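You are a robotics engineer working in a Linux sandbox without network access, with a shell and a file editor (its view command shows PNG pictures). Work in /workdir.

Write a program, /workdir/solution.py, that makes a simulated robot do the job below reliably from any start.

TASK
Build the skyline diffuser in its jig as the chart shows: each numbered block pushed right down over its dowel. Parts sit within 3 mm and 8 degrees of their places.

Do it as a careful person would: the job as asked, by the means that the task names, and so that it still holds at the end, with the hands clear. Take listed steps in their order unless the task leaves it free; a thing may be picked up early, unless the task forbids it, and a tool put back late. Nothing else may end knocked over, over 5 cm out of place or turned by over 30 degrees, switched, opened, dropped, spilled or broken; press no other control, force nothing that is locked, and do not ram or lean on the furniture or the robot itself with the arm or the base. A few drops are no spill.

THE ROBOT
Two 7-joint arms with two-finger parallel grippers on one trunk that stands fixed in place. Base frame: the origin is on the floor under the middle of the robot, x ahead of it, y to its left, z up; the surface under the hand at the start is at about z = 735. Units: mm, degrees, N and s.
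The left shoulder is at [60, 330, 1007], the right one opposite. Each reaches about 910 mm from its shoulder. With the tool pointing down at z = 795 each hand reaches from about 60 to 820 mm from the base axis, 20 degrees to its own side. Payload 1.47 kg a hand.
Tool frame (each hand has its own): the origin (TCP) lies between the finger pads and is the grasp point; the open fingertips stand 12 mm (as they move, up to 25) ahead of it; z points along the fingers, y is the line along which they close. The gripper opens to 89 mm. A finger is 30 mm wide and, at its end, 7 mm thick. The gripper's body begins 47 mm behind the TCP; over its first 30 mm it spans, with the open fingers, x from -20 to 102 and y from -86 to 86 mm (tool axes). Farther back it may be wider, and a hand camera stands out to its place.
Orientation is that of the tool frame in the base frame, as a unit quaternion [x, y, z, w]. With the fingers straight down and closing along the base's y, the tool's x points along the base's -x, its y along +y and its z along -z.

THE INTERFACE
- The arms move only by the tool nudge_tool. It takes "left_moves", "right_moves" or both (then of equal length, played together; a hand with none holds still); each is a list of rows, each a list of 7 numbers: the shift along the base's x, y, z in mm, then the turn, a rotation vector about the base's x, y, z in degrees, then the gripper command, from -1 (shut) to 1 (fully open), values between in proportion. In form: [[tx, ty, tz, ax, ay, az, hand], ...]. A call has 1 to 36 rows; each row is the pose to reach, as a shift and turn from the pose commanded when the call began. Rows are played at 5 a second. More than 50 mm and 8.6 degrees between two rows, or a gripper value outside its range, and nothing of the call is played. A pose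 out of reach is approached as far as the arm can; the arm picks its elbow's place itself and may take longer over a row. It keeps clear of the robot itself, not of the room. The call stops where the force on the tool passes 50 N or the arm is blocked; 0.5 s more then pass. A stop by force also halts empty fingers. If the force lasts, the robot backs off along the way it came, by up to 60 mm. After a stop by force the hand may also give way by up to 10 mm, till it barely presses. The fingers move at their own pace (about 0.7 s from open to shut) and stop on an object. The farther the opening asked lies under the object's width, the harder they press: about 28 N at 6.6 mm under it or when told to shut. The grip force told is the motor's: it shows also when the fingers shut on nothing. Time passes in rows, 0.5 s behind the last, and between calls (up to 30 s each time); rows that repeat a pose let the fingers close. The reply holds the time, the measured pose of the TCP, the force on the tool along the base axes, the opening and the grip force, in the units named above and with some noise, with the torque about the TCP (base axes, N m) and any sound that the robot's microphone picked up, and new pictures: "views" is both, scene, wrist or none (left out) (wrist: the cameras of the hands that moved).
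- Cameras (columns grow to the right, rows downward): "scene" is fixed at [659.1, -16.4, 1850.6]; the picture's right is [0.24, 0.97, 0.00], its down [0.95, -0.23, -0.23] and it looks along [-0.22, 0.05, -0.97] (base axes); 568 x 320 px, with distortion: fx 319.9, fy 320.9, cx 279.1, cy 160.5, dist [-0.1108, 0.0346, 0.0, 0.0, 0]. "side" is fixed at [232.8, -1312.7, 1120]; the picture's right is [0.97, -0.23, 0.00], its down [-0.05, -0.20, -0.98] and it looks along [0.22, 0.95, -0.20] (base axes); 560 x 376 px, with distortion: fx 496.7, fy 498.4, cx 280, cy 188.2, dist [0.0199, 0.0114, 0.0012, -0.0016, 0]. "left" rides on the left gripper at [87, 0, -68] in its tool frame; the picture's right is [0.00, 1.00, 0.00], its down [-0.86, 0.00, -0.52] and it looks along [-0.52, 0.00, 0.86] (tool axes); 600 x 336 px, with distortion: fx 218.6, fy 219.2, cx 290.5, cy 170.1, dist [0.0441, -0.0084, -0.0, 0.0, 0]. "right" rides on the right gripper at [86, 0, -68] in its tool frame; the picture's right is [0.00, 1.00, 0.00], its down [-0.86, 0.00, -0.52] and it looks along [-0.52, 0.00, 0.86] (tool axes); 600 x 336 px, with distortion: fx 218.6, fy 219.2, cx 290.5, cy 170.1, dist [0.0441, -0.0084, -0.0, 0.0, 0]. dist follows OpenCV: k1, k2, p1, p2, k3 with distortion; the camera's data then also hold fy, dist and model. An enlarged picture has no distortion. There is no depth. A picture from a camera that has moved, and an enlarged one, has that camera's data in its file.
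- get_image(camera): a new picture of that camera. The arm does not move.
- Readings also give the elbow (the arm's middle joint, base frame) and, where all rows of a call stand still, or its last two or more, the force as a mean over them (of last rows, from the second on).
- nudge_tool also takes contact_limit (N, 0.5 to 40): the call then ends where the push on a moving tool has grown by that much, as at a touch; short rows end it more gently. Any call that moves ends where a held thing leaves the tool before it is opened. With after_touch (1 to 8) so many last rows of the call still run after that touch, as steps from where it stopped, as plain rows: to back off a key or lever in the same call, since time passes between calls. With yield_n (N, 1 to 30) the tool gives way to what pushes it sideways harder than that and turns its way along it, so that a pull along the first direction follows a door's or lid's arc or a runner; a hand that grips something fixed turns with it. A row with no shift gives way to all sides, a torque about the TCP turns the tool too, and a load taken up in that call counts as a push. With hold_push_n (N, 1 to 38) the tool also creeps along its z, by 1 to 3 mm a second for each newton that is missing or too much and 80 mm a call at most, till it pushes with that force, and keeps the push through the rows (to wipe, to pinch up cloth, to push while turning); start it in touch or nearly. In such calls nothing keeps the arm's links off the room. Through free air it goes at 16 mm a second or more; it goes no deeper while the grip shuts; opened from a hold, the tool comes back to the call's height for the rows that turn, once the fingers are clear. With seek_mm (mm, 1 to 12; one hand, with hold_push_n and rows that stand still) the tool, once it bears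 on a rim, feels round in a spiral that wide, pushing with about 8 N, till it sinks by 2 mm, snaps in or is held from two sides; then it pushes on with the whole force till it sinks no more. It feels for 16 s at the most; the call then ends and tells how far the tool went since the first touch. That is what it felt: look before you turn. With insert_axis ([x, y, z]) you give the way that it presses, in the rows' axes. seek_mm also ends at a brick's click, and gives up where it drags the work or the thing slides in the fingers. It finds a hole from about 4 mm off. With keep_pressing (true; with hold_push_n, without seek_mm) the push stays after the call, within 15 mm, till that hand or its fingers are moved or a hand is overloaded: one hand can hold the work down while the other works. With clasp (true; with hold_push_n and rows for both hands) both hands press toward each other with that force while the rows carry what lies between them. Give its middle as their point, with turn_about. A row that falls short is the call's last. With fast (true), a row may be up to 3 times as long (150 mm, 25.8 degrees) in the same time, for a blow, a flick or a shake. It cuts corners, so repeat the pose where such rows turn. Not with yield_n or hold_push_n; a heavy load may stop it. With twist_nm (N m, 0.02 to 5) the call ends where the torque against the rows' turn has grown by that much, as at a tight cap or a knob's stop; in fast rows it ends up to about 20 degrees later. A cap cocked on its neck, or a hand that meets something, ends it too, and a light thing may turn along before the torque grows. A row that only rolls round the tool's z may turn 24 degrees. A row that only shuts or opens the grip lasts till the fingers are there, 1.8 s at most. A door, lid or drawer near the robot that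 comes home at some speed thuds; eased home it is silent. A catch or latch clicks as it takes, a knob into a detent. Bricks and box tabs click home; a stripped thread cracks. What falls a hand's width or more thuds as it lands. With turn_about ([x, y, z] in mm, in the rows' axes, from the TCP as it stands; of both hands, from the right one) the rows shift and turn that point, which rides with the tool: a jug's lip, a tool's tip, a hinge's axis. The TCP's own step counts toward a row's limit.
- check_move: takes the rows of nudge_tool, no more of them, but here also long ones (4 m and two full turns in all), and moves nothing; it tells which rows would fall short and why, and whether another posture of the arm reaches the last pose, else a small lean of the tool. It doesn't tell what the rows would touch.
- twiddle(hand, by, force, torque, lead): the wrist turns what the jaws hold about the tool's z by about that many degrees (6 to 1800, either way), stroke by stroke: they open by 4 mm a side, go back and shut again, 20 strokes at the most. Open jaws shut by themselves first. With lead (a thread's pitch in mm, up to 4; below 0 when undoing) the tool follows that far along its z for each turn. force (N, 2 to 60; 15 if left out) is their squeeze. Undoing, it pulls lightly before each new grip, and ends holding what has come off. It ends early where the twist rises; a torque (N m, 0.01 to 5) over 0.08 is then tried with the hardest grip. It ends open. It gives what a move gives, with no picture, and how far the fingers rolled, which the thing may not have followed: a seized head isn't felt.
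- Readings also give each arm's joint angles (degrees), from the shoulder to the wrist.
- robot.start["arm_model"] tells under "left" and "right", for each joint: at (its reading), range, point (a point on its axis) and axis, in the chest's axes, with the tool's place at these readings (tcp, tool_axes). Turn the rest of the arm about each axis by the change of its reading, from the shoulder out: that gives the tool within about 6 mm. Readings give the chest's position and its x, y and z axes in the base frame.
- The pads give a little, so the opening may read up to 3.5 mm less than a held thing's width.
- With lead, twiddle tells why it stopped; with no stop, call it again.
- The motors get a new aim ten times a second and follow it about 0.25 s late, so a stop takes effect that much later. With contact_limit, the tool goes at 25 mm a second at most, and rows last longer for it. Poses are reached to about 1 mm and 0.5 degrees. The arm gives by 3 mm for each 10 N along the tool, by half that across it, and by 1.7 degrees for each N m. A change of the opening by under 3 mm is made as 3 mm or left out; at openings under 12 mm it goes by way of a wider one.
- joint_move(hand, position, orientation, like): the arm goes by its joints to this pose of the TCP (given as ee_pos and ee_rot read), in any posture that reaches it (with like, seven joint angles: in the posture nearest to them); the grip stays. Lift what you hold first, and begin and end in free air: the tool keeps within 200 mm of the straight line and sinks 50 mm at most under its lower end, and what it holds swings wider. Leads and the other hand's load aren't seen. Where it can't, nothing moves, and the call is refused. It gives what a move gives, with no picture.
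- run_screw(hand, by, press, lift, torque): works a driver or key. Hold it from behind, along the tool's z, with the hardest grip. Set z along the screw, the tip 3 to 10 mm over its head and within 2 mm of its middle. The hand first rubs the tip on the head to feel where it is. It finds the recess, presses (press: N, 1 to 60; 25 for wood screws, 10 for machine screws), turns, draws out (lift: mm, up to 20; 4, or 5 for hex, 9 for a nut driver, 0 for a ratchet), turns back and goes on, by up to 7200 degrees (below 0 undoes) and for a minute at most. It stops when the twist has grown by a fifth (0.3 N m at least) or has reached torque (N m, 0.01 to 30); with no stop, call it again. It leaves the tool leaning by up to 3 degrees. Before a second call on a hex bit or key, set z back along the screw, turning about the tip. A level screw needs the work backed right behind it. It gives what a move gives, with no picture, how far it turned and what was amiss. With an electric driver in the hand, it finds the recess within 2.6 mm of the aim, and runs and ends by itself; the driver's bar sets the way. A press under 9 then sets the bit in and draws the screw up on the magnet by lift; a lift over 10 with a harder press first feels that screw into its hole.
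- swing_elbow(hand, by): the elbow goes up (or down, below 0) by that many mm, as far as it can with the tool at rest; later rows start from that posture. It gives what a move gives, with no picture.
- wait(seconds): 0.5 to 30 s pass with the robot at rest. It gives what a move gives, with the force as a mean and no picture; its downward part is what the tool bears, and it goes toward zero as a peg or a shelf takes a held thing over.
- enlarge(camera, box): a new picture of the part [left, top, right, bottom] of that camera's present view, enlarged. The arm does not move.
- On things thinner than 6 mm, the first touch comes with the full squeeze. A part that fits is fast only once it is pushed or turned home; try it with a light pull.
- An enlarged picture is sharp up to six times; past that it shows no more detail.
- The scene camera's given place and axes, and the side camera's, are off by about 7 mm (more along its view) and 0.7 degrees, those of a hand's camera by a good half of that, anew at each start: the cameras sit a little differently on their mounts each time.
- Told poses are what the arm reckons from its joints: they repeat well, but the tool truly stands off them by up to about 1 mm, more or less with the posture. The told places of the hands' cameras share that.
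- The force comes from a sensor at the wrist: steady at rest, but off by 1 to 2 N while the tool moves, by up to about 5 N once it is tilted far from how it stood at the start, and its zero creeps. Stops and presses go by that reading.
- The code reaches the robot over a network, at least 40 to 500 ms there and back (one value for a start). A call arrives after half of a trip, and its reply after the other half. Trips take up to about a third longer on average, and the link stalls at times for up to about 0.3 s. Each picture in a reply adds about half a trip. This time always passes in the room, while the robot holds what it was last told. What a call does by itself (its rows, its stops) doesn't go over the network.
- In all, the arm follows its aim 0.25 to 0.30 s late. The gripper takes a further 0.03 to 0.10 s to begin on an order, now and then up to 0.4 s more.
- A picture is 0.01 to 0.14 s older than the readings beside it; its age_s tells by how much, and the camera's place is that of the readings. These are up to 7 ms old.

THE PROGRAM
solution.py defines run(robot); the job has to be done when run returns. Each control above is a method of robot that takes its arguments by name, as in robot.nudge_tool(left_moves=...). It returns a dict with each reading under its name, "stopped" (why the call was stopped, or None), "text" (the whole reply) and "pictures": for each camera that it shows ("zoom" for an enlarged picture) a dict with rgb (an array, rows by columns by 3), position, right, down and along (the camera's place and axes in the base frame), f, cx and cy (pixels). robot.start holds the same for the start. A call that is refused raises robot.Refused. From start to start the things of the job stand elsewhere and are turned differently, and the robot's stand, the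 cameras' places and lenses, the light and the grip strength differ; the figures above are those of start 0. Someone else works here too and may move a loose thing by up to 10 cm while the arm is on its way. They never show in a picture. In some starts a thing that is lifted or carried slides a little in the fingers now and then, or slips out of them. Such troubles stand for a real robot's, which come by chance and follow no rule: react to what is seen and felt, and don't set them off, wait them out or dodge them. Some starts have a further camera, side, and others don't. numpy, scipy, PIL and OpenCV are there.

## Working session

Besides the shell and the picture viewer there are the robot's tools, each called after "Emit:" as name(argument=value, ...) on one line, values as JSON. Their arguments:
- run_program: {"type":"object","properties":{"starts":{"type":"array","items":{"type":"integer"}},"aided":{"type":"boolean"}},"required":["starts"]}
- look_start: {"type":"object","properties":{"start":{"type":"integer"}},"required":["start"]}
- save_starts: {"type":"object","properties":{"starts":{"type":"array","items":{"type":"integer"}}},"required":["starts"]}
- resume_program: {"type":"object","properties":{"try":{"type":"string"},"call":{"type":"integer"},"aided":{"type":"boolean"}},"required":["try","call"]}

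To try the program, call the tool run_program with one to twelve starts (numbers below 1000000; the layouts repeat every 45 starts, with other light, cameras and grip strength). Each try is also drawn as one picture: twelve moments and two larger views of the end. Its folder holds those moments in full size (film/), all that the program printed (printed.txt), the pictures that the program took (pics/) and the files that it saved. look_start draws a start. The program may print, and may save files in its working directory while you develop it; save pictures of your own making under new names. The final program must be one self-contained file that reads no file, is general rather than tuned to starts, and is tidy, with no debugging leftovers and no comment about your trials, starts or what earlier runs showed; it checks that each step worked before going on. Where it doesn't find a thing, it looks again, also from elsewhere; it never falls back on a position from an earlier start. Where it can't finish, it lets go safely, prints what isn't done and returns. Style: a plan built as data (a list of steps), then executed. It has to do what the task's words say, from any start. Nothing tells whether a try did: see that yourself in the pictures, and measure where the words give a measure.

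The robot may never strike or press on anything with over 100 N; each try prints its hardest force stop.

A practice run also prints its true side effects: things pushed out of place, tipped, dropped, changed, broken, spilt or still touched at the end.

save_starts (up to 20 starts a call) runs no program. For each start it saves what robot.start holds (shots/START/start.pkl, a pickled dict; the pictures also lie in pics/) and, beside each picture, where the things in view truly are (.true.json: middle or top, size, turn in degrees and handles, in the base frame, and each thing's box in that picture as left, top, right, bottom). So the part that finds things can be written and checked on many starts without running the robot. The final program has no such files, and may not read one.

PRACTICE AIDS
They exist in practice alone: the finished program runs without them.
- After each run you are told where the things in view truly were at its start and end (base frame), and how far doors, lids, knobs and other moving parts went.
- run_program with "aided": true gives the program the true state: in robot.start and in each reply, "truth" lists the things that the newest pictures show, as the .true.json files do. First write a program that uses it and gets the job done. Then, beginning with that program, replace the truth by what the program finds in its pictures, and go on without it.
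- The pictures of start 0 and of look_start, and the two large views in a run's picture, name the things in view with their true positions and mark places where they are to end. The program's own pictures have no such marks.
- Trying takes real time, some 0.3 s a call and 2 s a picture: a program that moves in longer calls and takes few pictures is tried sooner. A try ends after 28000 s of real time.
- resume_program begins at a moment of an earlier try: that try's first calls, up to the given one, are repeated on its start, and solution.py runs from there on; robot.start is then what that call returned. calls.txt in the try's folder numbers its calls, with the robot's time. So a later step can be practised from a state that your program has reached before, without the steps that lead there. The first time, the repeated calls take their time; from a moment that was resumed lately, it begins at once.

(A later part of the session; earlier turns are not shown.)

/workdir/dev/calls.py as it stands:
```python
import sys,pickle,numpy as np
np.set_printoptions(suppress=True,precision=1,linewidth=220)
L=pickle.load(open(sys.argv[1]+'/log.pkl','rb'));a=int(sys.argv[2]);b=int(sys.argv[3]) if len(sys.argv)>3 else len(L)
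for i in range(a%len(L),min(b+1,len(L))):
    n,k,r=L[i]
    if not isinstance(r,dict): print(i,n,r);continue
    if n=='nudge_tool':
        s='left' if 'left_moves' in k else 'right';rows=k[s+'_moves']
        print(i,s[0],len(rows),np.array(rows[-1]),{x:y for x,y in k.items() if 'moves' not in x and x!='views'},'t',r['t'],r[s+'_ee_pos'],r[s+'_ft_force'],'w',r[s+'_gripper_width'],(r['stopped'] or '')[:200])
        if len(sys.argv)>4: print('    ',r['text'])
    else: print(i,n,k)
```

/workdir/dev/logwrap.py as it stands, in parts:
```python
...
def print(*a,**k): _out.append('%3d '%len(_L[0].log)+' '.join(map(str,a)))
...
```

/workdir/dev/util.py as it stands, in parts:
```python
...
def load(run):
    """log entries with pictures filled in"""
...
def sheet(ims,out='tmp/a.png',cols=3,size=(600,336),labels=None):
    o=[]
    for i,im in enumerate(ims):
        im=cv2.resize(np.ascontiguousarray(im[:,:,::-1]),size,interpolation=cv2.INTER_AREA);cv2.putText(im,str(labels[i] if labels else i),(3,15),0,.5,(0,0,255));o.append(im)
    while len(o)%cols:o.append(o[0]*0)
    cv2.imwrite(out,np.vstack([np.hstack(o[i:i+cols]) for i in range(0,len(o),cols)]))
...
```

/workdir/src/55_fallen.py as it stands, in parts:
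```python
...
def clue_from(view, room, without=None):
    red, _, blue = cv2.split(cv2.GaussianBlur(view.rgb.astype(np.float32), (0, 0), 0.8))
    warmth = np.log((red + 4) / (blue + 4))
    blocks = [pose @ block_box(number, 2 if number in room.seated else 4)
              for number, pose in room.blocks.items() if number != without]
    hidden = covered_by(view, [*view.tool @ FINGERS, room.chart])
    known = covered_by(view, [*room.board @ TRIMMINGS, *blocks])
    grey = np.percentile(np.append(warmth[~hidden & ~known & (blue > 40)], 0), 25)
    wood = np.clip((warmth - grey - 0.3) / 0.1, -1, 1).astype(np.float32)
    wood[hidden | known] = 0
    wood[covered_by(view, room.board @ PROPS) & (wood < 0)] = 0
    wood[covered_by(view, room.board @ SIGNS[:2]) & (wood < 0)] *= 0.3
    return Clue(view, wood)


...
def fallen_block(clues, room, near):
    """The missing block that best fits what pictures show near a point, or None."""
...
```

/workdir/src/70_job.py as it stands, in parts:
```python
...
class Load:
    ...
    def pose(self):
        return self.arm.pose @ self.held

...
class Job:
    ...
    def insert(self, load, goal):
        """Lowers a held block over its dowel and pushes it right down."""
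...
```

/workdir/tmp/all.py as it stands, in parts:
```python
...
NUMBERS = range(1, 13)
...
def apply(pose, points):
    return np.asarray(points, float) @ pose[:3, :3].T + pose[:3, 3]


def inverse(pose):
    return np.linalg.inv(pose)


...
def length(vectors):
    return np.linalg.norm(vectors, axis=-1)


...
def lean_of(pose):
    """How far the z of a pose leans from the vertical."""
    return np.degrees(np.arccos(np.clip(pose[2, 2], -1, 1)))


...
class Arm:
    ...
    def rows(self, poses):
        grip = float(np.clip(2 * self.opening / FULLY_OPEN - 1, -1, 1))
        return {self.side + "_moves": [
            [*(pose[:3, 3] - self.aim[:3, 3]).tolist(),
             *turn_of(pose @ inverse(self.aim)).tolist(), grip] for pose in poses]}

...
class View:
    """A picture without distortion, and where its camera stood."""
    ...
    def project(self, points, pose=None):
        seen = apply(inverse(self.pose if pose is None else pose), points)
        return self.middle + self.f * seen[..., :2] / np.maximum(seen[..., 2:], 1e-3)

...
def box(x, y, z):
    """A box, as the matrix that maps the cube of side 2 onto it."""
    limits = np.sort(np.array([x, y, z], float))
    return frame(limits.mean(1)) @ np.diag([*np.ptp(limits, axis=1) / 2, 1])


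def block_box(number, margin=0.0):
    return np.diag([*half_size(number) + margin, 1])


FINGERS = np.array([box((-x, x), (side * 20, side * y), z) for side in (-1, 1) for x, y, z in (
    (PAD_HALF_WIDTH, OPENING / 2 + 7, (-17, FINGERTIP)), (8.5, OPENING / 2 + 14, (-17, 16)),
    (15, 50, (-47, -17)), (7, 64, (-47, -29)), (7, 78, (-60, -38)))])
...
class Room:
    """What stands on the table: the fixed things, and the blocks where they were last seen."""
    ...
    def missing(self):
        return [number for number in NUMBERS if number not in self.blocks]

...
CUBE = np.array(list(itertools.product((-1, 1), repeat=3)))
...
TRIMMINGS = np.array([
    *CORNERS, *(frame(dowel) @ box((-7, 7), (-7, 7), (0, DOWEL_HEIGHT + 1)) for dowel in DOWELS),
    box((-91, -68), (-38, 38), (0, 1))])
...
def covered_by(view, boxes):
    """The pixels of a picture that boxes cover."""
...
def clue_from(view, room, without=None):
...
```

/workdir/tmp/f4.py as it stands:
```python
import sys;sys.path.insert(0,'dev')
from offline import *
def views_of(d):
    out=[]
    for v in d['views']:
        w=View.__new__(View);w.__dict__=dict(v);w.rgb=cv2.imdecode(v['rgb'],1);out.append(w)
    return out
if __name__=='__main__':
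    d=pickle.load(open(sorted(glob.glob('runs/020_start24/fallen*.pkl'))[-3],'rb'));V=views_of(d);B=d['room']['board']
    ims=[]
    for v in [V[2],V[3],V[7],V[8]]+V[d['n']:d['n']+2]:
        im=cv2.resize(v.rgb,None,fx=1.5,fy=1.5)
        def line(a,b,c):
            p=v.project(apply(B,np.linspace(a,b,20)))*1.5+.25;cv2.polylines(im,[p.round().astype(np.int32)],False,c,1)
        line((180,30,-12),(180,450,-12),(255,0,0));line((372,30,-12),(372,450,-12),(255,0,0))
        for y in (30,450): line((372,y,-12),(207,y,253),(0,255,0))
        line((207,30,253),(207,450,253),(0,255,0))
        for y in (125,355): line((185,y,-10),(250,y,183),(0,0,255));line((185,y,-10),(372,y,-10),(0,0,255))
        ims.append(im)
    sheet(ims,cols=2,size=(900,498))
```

```bash
cd /workdir && python3 - <<'E'
import glob,pickle,numpy as np,re
np.set_printoptions(suppress=True,precision=0)
tot=0;cnt=0
for f in sorted(glob.glob('runs/0[12]*/log.pkl')):
    if int(f[5:8])<17 or int(f[5:8])==21: continue
    try: L=pickle.load(open(f,'rb'));out=open(f.replace('log.pkl','out.txt')).read()
    except Exception: continue
    carries=sum(1 for n,kw,r in L if n=='nudge_tool' and 'contact_limit' not in kw and any(k.endswith('moves') and v[0][6]==-1 and len(v)>=6 and np.hypot(*v[-1][:2])>30 for k,v in kw.items()))
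    tot+=carries;s=[]
    for i,(n,kw,r) in enumerate(L):
        if isinstance(r,dict) and r.get('stopped') and 'left the tool' in r['stopped']:
            k=[k for k in kw if k.endswith('moves')][0];rows=np.array(kw[k]);side=k[:-6]
            if (rows[:,6]>-1).any(): continue
            row=int(re.search(r'row (\d+)',r['stopped']).group(1))
            prev=[q for _,_,q in L[:i] if isinstance(q,dict) and side+'_ee_pos' in q][-1]
            d=np.array(r[side+'_ee_pos'])-prev[side+'_ee_pos']
            m=re.search(r'%d Block (\d+)'%(i+1),out)
            s.append(f'b{m.group(1) if m else "?"}:{row}/{len(rows)} up{d[2]:.0f} go{np.hypot(*d[:2]):.0f}/{np.hypot(*rows[-1][:2]):.0f}');cnt+=1
    if s: print(f[5:-8],carries,' | '.join(s))
print(tot,cnt)
E
```

```text
018_start12 17 b1:5/6 up-87 go0/0 | b5:6/17 up77 go45/336
019_start30 16 b6:5/17 up86 go2/355
019_start32 13 b2:12/15 up108 go189/251
019_start33 19 b6:13/17 up107 go221/311 | b9:10/19 up158 go70/303 | b10:4/13 up104 go1/154
020_start34 25 b2:11/11 up56 go198/199 | b6:5/21 up107 go0/432 | b9:5/17 up105 go1/318
020_start43 20 b5:36/36 up216 go45/46 | b11:5/22 up118 go0/377
022_start101 6 b3:11/23 up67 go172/511 | b3:18/19 up66 go381/402
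022_start102 20 b4:6/15 up67 go30/294
022_start104 26 b2:11/11 up56 go205/205
022_start106 21 b7:4/13 up86 go1/219 | b12:6/17 up151 go0/253
022_start107 18 b7:4/15 up86 go0/289
022_start109 25 b4:5/16 up106 go1/219 | b8:5/19 up62 go1/71
022_start111 23 b3:5/22 up107 go0/458 | b6:6/16 up86 go26/264
023_start113 18 b6:5/19 up87 go8/392 | b6:7/20 up107 go45/414 | b6:13/20 up107 go230/415
023_start114 22 b5:17/25 up35 go44/69 | b6:8/20 up86 go87/435
023_start116 21 b7:12/12 up86 go209/209
023_start117 17 b9:15/21 up158 go196/360
023_start118 22 b1:4/12 up98 go1/164 | b5:5/13 up86 go16/227
023_start119 23 b3:5/22 up78 go22/491 | b3:10/22 up78 go144/487 | b4:8/12 up68 go99/195
023_start120 17 b11:5/23 up111 go0/442
023_start122 19 b12:4/16 up93 go1/224
750 37
```

```bash
cd /workdir && python3 - <<'E'
import sys;sys.path.insert(0,'dev');sys.path.insert(0,'tmp')
from f4 import *
ims=[]
for f in ('runs/023_start112/fallen178.pkl','runs/023_start123/fallen187.pkl','runs/023_start120/fallen547.pkl'):
    d=pickle.load(open(f,'rb'));V=views_of(d);n=[k for k in NUMBERS if k not in d['room']['blocks']][0]
    for v in V[d['n']:][:4]:
        im=v.rgb.copy();p=v.project(apply(d['after'][n]@block_box(n),CUBE))
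        for i,j in itertools.combinations(range(8),2):
            if (CUBE[i]!=CUBE[j]).sum()==1: cv2.line(im,tuple(p[i].round().astype(int)),tuple(p[j].round().astype(int)),(0,255,0),1)
        ims.append(im)
    while len(ims)%4: ims.append(ims[-1]*0)
sheet(ims,cols=4,size=(450,380))
E
python3 dev/calls.py runs/023_start123 200 204 | cut -c1-170
```

```text
200 r 3 [ -0.2  -0.6 -24.9  -0.    0.    0.    0.3] {} t 302.3 [582.1, -57.9, 851.7] [0.2, 0.5, 0.3] w 58.5 
201 r 12 [ -0.9  -1.3 -54.9   0.   -0.1   0.    0.3] {'contact_limit': 8} t 305.4 [582.0, -59.6, 796.5] [-0.1, 0.4, 0.2] w 58.5 
202 r 2 [ 0.  0.  0. -0. -0.  0. -1.] {} t 307.3 [581.9, -59.2, 798.0] [-1.0, 0.2, 2.6] w 54.9 
203 r 2 [ 0.   0.   0.  -0.  -0.   0.   0.3] {} t 308.4 [581.8, -59.2, 797.0] [-0.1, 0.8, 0.1] w 58.5 
204 r 5 [ 1.7  1.9 80.  -0.  -0.   0.   0.3] {} t 310.1 [583.5, -57.2, 877.4] [0.0, 0.4, 0.3] w 58.5 
```

View /workdir/tmp/a.png

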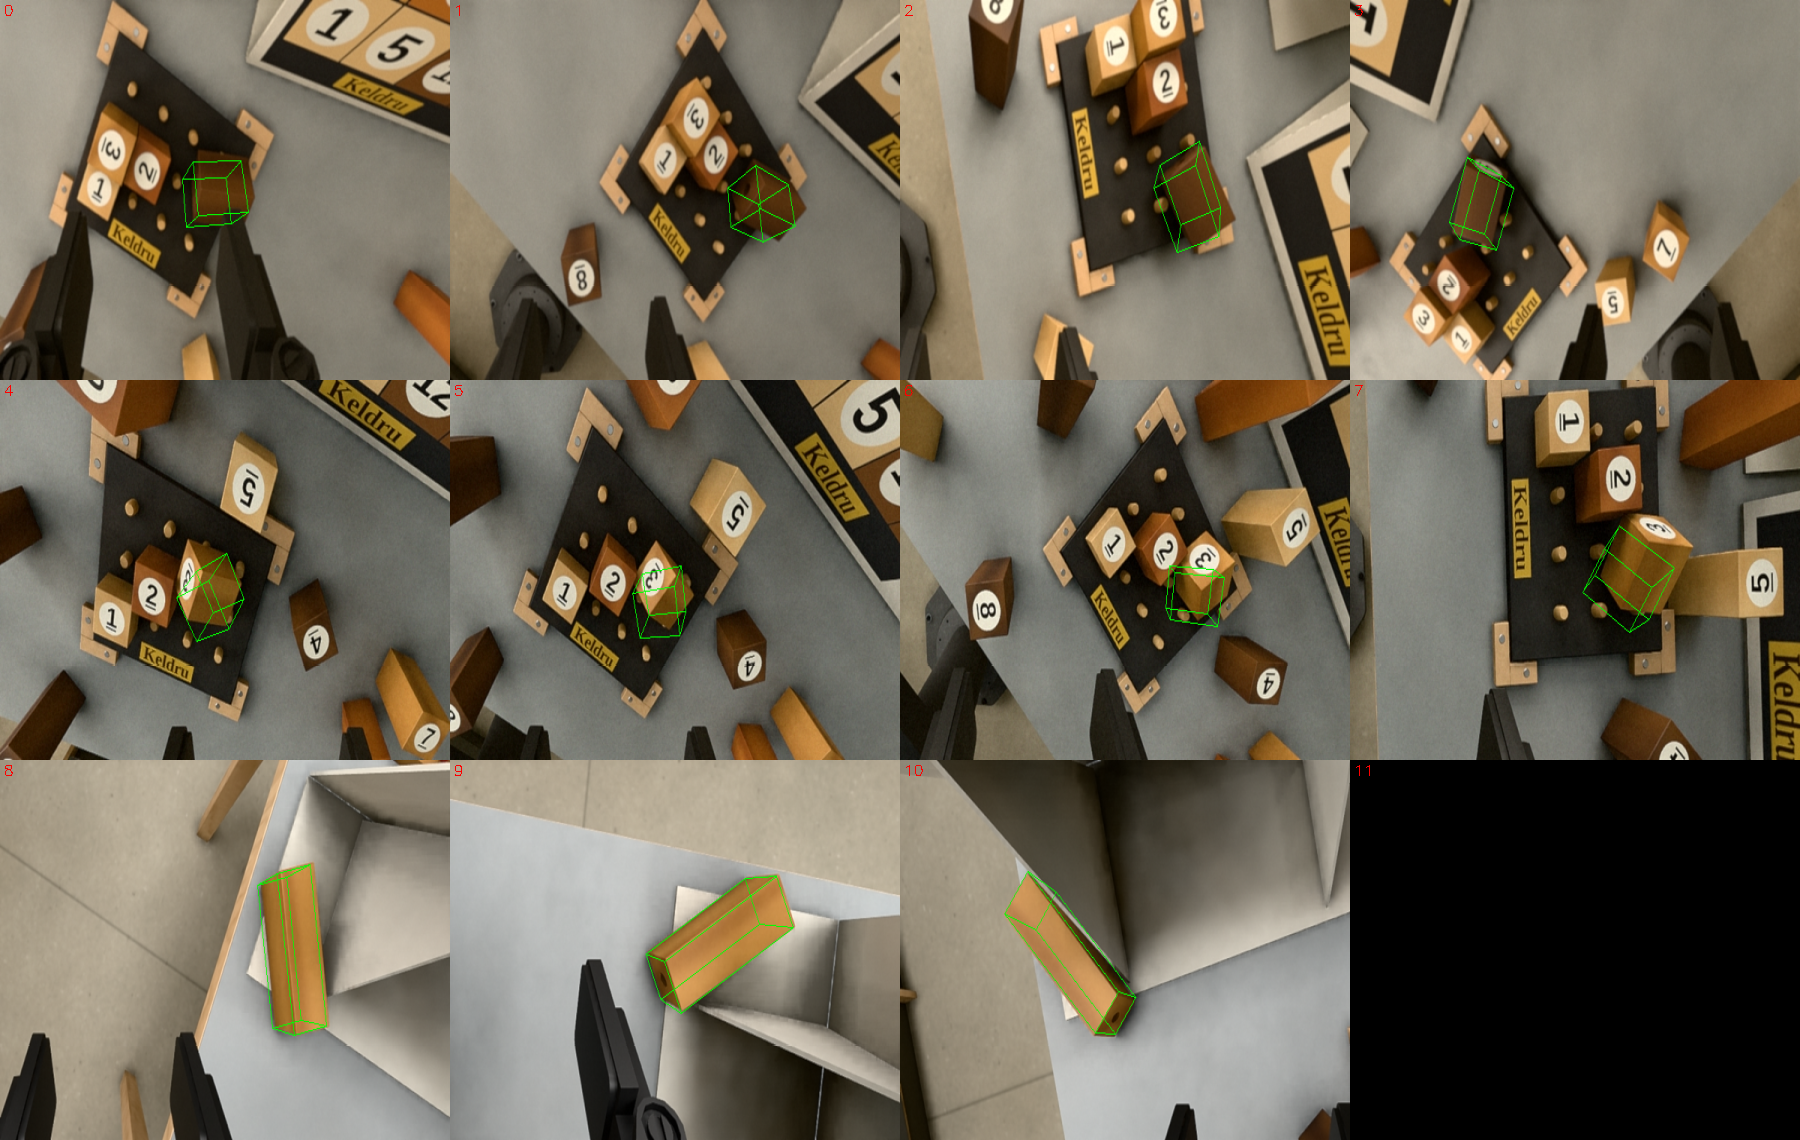

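```bash
cd /workdir && cat > dev/falls.py <<'E'
"""dataset of saved falls"""
import sys;sys.path.insert(0,'dev')
from offline import *
def views_of(d):
    out=[]
    for v in d['views']:
        w=View.__new__(View);w.__dict__=dict(v);w.rgb=cv2.imdecode(v['rgb'],1);out.append(w)
    return out
def fall(f):
    d=pickle.load(open(f,'rb'));old=d['room'];chart=old['chart']@inverse(box((-150, 275), (-170, 175), (-10, 0)))
    room=Room(old['board'],chart);room.blocks=dict(old['blocks']);room.seated=set(old['seated']);room.spots=old['spots']
    V=views_of(d);return room,V[:d['n']],V[d['n']:],d['truth'],d['after']
def near_views(V,c):
    return [v for v in V if length(v.project(c)-np.array(v.rgb.shape[1::-1])/2)<.25*min(v.rgb.shape[:2])]
def draw(v,n,pose,col=(0,255,0),im=None):
    im=v.rgb.copy() if im is None else im;p=v.project(apply(pose@block_box(n),CUBE))
    for i,j in itertools.combinations(range(8),2):
        if (CUBE[i]!=CUBE[j]).sum()==1: cv2.line(im,tuple((p[i]*8).round().astype(int)),tuple((p[j]*8).round().astype(int)),col,1,cv2.LINE_AA,3)
    return im
if __name__=='__main__':
    out=[];seen=[]
    for f in sorted(glob.glob('runs/*/fallen*.pkl')):
        room,far,close,T,after=fall(f)
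        for n in room.missing:
            if n not in T: continue
            c=np.array(T[n]['centre']);key=(f.split('/')[1],n,c)
            if c[2]<700 or any(k[:2]==key[:2] and length(k[2]-c)<4 for k in seen) or len(near_views(close,c))<2: continue
            seen.append(key);out.append((f,n))
    json.dump(out,open('tmp/falls.json','w'));print(len(out))
E
export OMP_NUM_THREADS=1; python3 dev/falls.py
python3 - <<'E'
import sys;sys.path.insert(0,'dev')
from falls import *
ims=[]
for f in ('runs/023_start112/fallen178.pkl','runs/023_start123/fallen187.pkl','runs/022_start101/fallen182.pkl'):
    room,far,close,T,after=fall(f)
    for v in close[:4]:
        c=clue_from(v,room);ims.append(np.dstack([(c.wood*127+128).astype(np.uint8)]*3))
    print(close[0].rgb.shape,close[0].f,T[room.missing[0]])
sheet(ims,cols=4,size=(400,330))
E
```

```text
149
(332, 600, 3) 357.4 {'name': 'walnut diffuser block', 'centre': [689.0, -85.0, 774.0], 'size': [40.0, 40.0, 60.0], 'yaw': -158.0, 'tilt': 90, 'foot_top_z': [747.0, 802.0]}
(332, 600, 3) 370.2 {'name': 'oak diffuser block', 'centre': [593.0, -52.0, 777.0], 'size': [40.0, 40.0, 50.0], 'yaw': 82.0, 'tilt': 55, 'foot_top_z': [746.0, 808.0]}
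(332, 600, 3) 346.0 {'name': 'oak diffuser block', 'centre': [631.0, -35.0, 778.0], 'size': [40.0, 40.0, 50.0], 'yaw': 68.0, 'tilt': 84, 'foot_top_z': [753.0, 804.0]}
```

View /workdir/tmp/a.png

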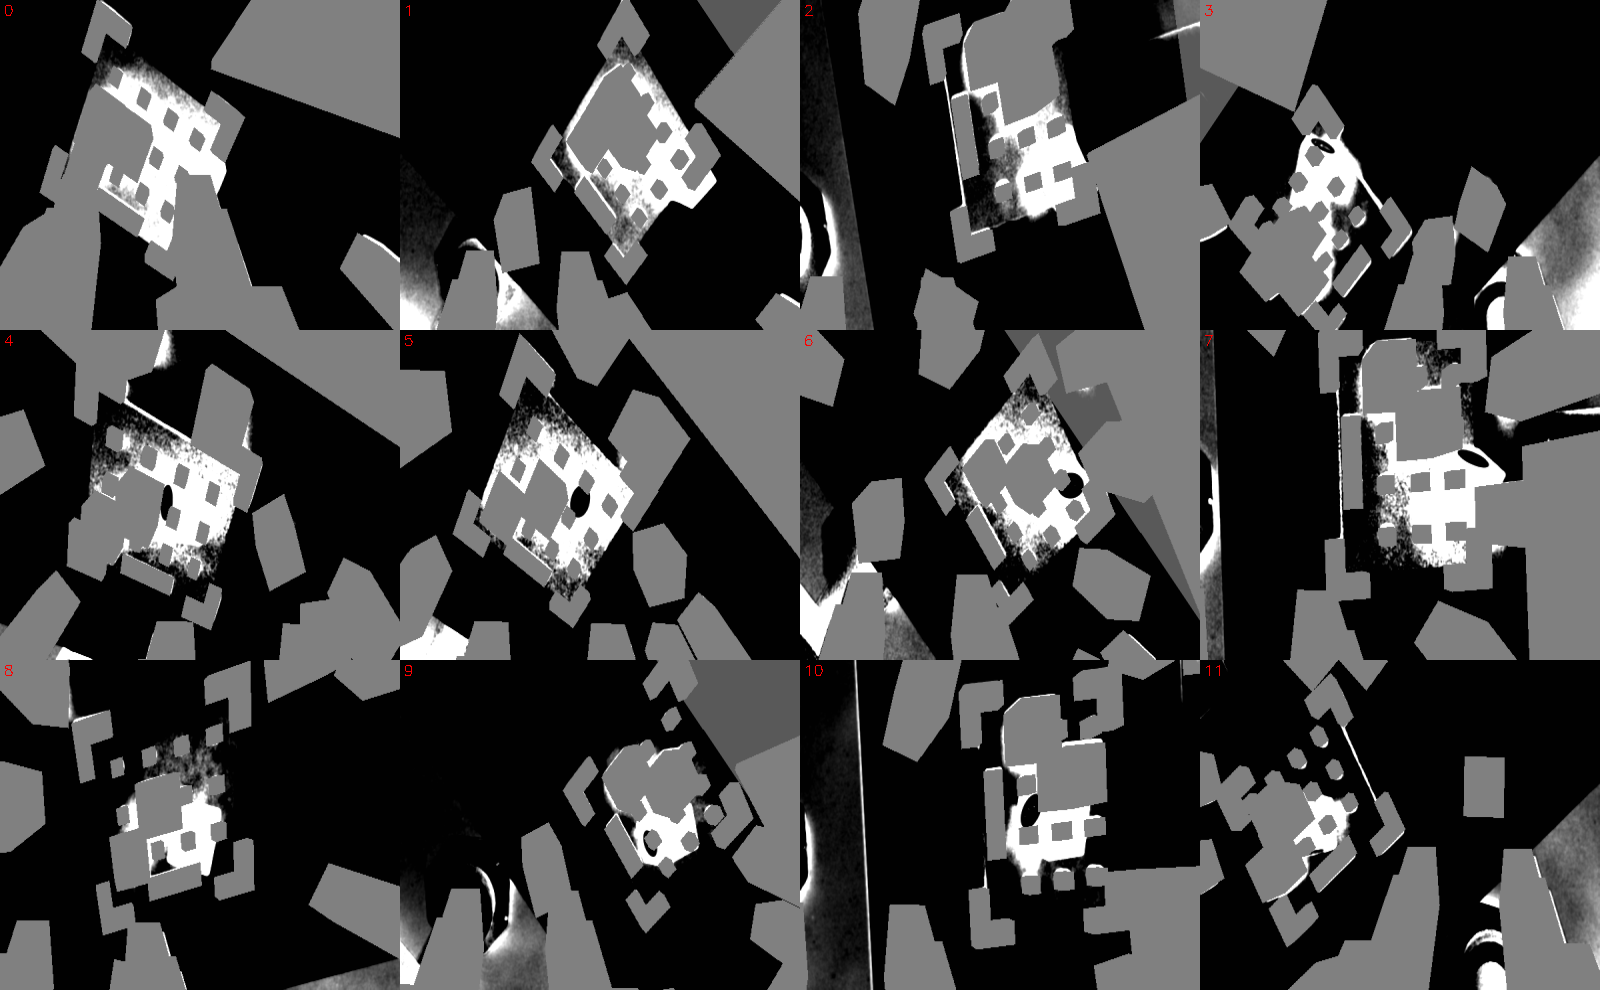

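```bash
cd /workdir && export OMP_NUM_THREADS=1; python3 - <<'E'
import sys;sys.path.insert(0,'dev')
from falls import *
F=json.load(open('tmp/falls.json'));done=set()
for f,n in F:
    st=f.split('/')[1]
    if st in done or int(st[:3])<20: continue
    room,far,close,T,after=fall(f);c=np.array(T[n]['centre'])
    if length(c[:2]-room.board[:2,3])>130 or n not in after: continue
    done.add(st);room.blocks[n]=after[n];Bp=[];W=[];Gs=[]
    for v in near_views(close,c):
        im=cv2.GaussianBlur(v.rgb.astype(np.float32),(0,0),.8)
        occ=covered_by(v,[p@block_box(k,5) for k,p in room.blocks.items()]+[*room.board@TRIMMINGS,*v.tool@FINGERS])
        b=covered_by(v,[room.board@box((-88,66),(-89,89),(-1,0))])&~cv2.dilate(occ.astype(np.uint8),np.ones((3,3))).astype(bool)
        Bp.append(im[b])
        w=covered_by(v,[room.blocks[k]@block_box(k,-5) for k in (4,8,12)])&~covered_by(v,[*v.tool@FINGERS,room.chart])
        w&=~covered_by(v,[p@block_box(k,2) for k,p in room.blocks.items() if k%4])
        p=im[w];W.append(p[p[:,0]>1.5*p[:,2]]);g=im[~occ&(im[...,2]>40)];Gs.append(np.r_[np.median(g,0),np.percentile(np.log((g[:,0]+4)/(g[:,2]+4)),25)])
    Bp=np.vstack(Bp);W=np.vstack(W)
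    if len(W)<50: continue
    g=np.median(Gs,0);k=np.exp(g[3])
    q=lambda p,qs:' '.join('%3.0f'%x for x in np.percentile(p,qs))
    print(st,'table',g[:3].round(),'| board R',q(Bp[:,0],[10,50,90,98]),'R-kB',q(Bp[:,0]-k*Bp[:,2],[10,50,90,98]),'| walnut R',q(W[:,0],[2,10,50,90]),'R-kB',q(W[:,0]-k*W[:,2],[2,10,50,90]))
E
```

```text
020_start24 table [154. 148. 135.] | board R  39  54  68  78 R-kB   8  10  13  16 | walnut R  38  41  51  82 R-kB  37  39  46  59
020_start34 table [132. 134. 125.] | board R  26  37  52  69 R-kB   4   6  10  17 | walnut R  26  32  51  90 R-kB  24  30  45  64
020_start39 table [145. 146. 142.] | board R  28  50  61  66 R-kB  -1   3   6   7 | walnut R  35  40  49  68 R-kB  32  36  44  54
020_start43 table [125. 127. 121.] | board R  17  30  44  59 R-kB   1   3   7  11 | walnut R  23  29  45  87 R-kB  22  28  40  54
020_start44 table [140. 146. 140.] | board R  24  38  48  57 R-kB   4   6   9  12 | walnut R  17  43  73  98 R-kB  16  36  52  70
022_start101 table [134. 133. 128.] | board R  22  33  46  59 R-kB   2   4   6   7 | walnut R  30  32  49  83 R-kB  28  30  43  56
022_start102 table [156. 165. 163.] | board R   2  10  22  30 R-kB  -0   1   4   5 | walnut R  25  34  58  92 R-kB  23  30  43  60
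022_start104 table [136. 130. 125.] | board R   2  10  47 130 R-kB  -6  -2   2  93 | walnut R  20  30  44  76 R-kB  19  28  38  51
022_start107 table [129. 138. 140.] | board R  17  38  55  66 R-kB  -4  -2   1   3 | walnut R  21  39  66  84 R-kB  20  30  41  57
022_start108 table [134. 141. 141.] | board R   3  41  87  96 R-kB  -5  -3   0   4 | walnut R  24  35  51  85 R-kB  22  32  43  59
022_start109 table [134. 140. 141.] | board R  12  30  46  60 R-kB  -4  -1   3  11 | walnut R  25  32  43  94 R-kB  22  29  40  54
022_start110 table [86. 83. 74.] | board R   6  17  31  36 R-kB   5   7   8  10 | walnut R   3   6  19  43 R-kB   3   6  18  31
023_start112 table [136. 130. 116.] | board R  30  43  60  68 R-kB   8  11  15  16 | walnut R  38  46  81  98 R-kB  28  41  58  76
023_start113 table [139. 145. 143.] | board R  17  23  36  40 R-kB   1   2   5   5 | walnut R  29  38  54  85 R-kB  25  34  42  54
023_start114 table [139. 140. 140.] | board R  26  37  47  55 R-kB  -3  -1   2   3 | walnut R  32  35  45  84 R-kB  30  33  41  51
023_start115 table [185. 177. 167.] | board R  48  67  82 209 R-kB   5   8  11  81 | walnut R  54  59  74 122 R-kB  48  52  62  76
023_start116 table [141. 144. 133.] | board R  18  26  38  48 R-kB  -2   0   2   3 | walnut R  25  30  42  87 R-kB  23  28  37  52
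023_start117 table [139. 133. 130.] | board R  21  35  52  65 R-kB  -1   3   5   7 | walnut R  32  38  49  72 R-kB  31  35  44  58
023_start118 table [141. 142. 140.] | board R  24  35  44  49 R-kB  -2   0   3   4 | walnut R  37  43  70  95 R-kB  34  39  54  65
023_start119 table [142. 143. 134.] | board R  29  47  62  67 R-kB   3   5   7  18 | walnut R  33  44  73 101 R-kB  31  36  51  65
023_start121 table [ 97. 102. 103.] | board R  12  22  44  53 R-kB  -3  -1   0   3 | walnut R  18  25  39  62 R-kB  17  23  35  46
023_start122 table [168. 161. 148.] | board R  25  30  34  48 R-kB  10  11  12  18 | walnut R  42  56 113 151 R-kB  19  41  55  68
023_start123 table [107. 107.  99.] | board R  21  33  57  96 R-kB   6   9  11  42 | walnut R  30  34  45  80 R-kB  29  33  42  56
```

```bash
cd /workdir && cat > dev/fiteval.py <<'E'
import sys;sys.path.insert(0,'dev')
from falls import *
from multiprocessing import Pool
G=fallen_block.__globals__
def one(a):
    f,n=a;room,far,close,T,after=fall(f);t=T[n];c=np.array(t['centre']);log=[];G['print']=lambda *a:log.append(' '.join(map(str,a)))
    V=near_views(close,c);near=c+np.random.default_rng(n).normal(0,7,3);t0=time.time()
    g=fallen_block([clue_from(v,room) for v in V],room,near)
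    own=apply(inverse(room.board),c);on=bool((abs(own[:2]+(11,0))<(100,112)).all())
    if g is None: return f,n,on,None,None,log,None,time.time()-t0
    return f,n,on,g.pose[:3,3]-c,lean_of(g.pose)-t.get('tilt',0),log,g.pose,time.time()-t0
if __name__=='__main__':
    F=json.load(open('tmp/falls.json'))
    with Pool(2) as p: R_=p.map(one,F,1)
    pickle.dump(R_,open('tmp/fiteval.pkl','wb'))
    for on in (False,True):
        E=[r for r in R_ if r[2]==on];ok=[r for r in E if r[3] is not None];e=np.array([length(r[3]) for r in ok]);l=np.array([abs(r[4]) for r in ok])
        print('on board' if on else 'table',len(E),'found',len(ok),'err 50/90/max',np.percentile(e,[50,90,100]),'>4.5:',(e>4.5).sum(),'lean>8:',(l>8).sum(),'t %.1f'%np.mean([r[7] for r in E]))
    for r in R_:
        if r[3] is None or length(r[3])>4.5 or abs(r[4])>8: print(r[0][5:],r[1],r[2],r[3],None if r[4] is None else round(r[4]),[l[-24:] for l in r[5]])
E
export OMP_NUM_THREADS=1; time python3 dev/fiteval.py
python3 - <<'E'
def sub(f,a,b,n=1):
    s=open(f).read();assert s.count(a)==n,(f,a,s.count(a));open(f,'w').write(s.replace(a,b))
sub('src/55_fallen.py','''    grey = np.percentile(np.append(warmth[~hidden & ~known & (blue > 40)], 0), 25)
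    wood = np.clip((warmth - grey - 0.3) / 0.1, -1, 1).astype(np.float32)
''','''    table = ~hidden & ~known & (blue > 40)
    grey = np.percentile(np.append(warmth[table], 0), 25)
    glow = (red - np.exp(grey) * blue) / np.median(np.append(red[table], 120))
    wood = np.clip(np.minimum((warmth - grey - 0.3) / 0.1, (glow - 0.135) / 0.03), -1, 1)
    wood = wood.astype(np.float32)
''')
E
python3 dev/fiteval.py
```

```text
table 124 found 124 err 50/90/max [1.5 3.2 6.2] >4.5: 5 lean>8: 7 t 0.3
on board 25 found 22 err 50/90/max [ 2.9  6.6 10.7] >4.5: 5 lean>8: 3 t 0.2
019_start29/fallen441.pkl 10 False [ 0.9 -1.5 -0.6] -11 ['] shares 0.77 0.00 -0.06']
019_start30/fallen500.pkl 10 False [ 6.2  0.  -0.4] 0 [' ] shares 0.79 0.01 0.01']
020_start24/fallen190.pkl 3 False [-2.2 -2.1  1.9] 14 ['2] shares 0.83 0.02 0.01']
020_start34/fallen347.pkl 2 False [-2.1  1.5  0. ] 90 ['.] shares 0.72 0.09 0.05']
020_start34/fallen629.pkl 5 False [-2.9 -1.  -4.4] -5 ['1] shares 0.64 0.01 0.03']
020_start43/fallen603.pkl 5 True [ 1.8 -2.1 -6. ] 0 [' ] shares 0.66 0.00 0.16']
020_start43/fallen772.pkl 11 False [ 3.3 -1.8 -3. ] 0 ['] shares 0.99 0.00 -0.04']
020_start44/fallen248.pkl 3 True [ -3.6 -10.   -1.3] 15 ['2] shares 0.67 0.02 0.18']
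022_start101/fallen182.pkl 3 True [ 0.7 -2.4 -7.1] 2 ['1] shares 0.63 0.01 0.11']
022_start108/fallen384.pkl 9 False [ 1.4 -1.3 -2.3] 12 ['] shares 0.60 0.00 -0.02']
022_start110/fallen238.pkl 7 True [-4.5 -0.5 -1.8] -7 ['2] shares 0.52 0.00 0.05']
022_start110/fallen528.pkl 10 False [-1.8 -0.5 -5.9] 0 [' ] shares 0.81 0.01 0.04']
022_start111/fallen317.pkl 6 False [-0.3 -1.1 -2.7] 59 ['] shares 0.56 0.00 -0.06']
023_start112/fallen178.pkl 4 True [-4.1  5.1  1.4] 19 ['3] shares 0.70 0.01 0.20']
023_start113/fallen483.pkl 9 False [-0.9 -0.1 -3.4] 91 ['] shares 0.65 0.00 -0.06']
023_start115/fallen202.pkl 3 True None None ['5] shares 0.25 0.08 0.03']
023_start117/fallen164.pkl 2 True [0.1 1.5 1.2] 10 ['2] shares 0.75 0.01 0.05']
023_start119/fallen151.pkl 2 False [2.4 1.9 1.3] 81 ['] shares 0.76 0.08 -0.01']
023_start122/fallen278.pkl 10 False [ 1.9 -3.7  2. ] 0 [' ] shares 0.81 0.01 0.02']
023_start123/fallen187.pkl 3 True None None ['3] shares 0.74 0.02 0.30']
023_start123/fallen509.pkl 3 True None None ['5] shares 0.75 0.00 0.34']
table 124 found 124 err 50/90/max [1.4 2.7 4.7] >4.5: 3 lean>8: 6 t 0.3
on board 25 found 25 err 50/90/max [1.8 2.8 3.1] >4.5: 0 lean>8: 0 t 0.2
019_start29/fallen441.pkl 10 False [ 0.9 -1.4 -0.6] -11 ['] shares 0.77 0.00 -0.07']
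019_start30/fallen500.pkl 10 False [ 4.1 -1.7 -0.9] 0 ['] shares 0.82 0.00 -0.01']
020_start34/fallen242.pkl 2 False [0.8 0.6 1.6] 78 [' ] shares 0.62 0.07 0.01']
020_start34/fallen347.pkl 2 False [-3.4  3.3  0. ] 0 [' ] shares 0.70 0.07 0.04']
020_start34/fallen466.pkl 2 False [-1.3  0.3  0.1] 83 ['] shares 0.81 0.10 -0.04']
020_start43/fallen772.pkl 11 False [ 3.3 -1.5 -3. ] 0 ['] shares 0.99 0.00 -0.04']
022_start108/fallen384.pkl 9 False [ 0.7 -0.9 -1.2] 12 ['] shares 0.60 0.00 -0.06']
022_start111/fallen317.pkl 6 False [ 0.3 -0.7 -1.1] 57 ['] shares 0.54 0.00 -0.06']
023_start113/fallen483.pkl 9 False [-1.  -0.2 -2.9] 90 ['] shares 0.65 0.00 -0.06']
real	0m26.706s
user	0m50.715s
sys	0m1.029s
```

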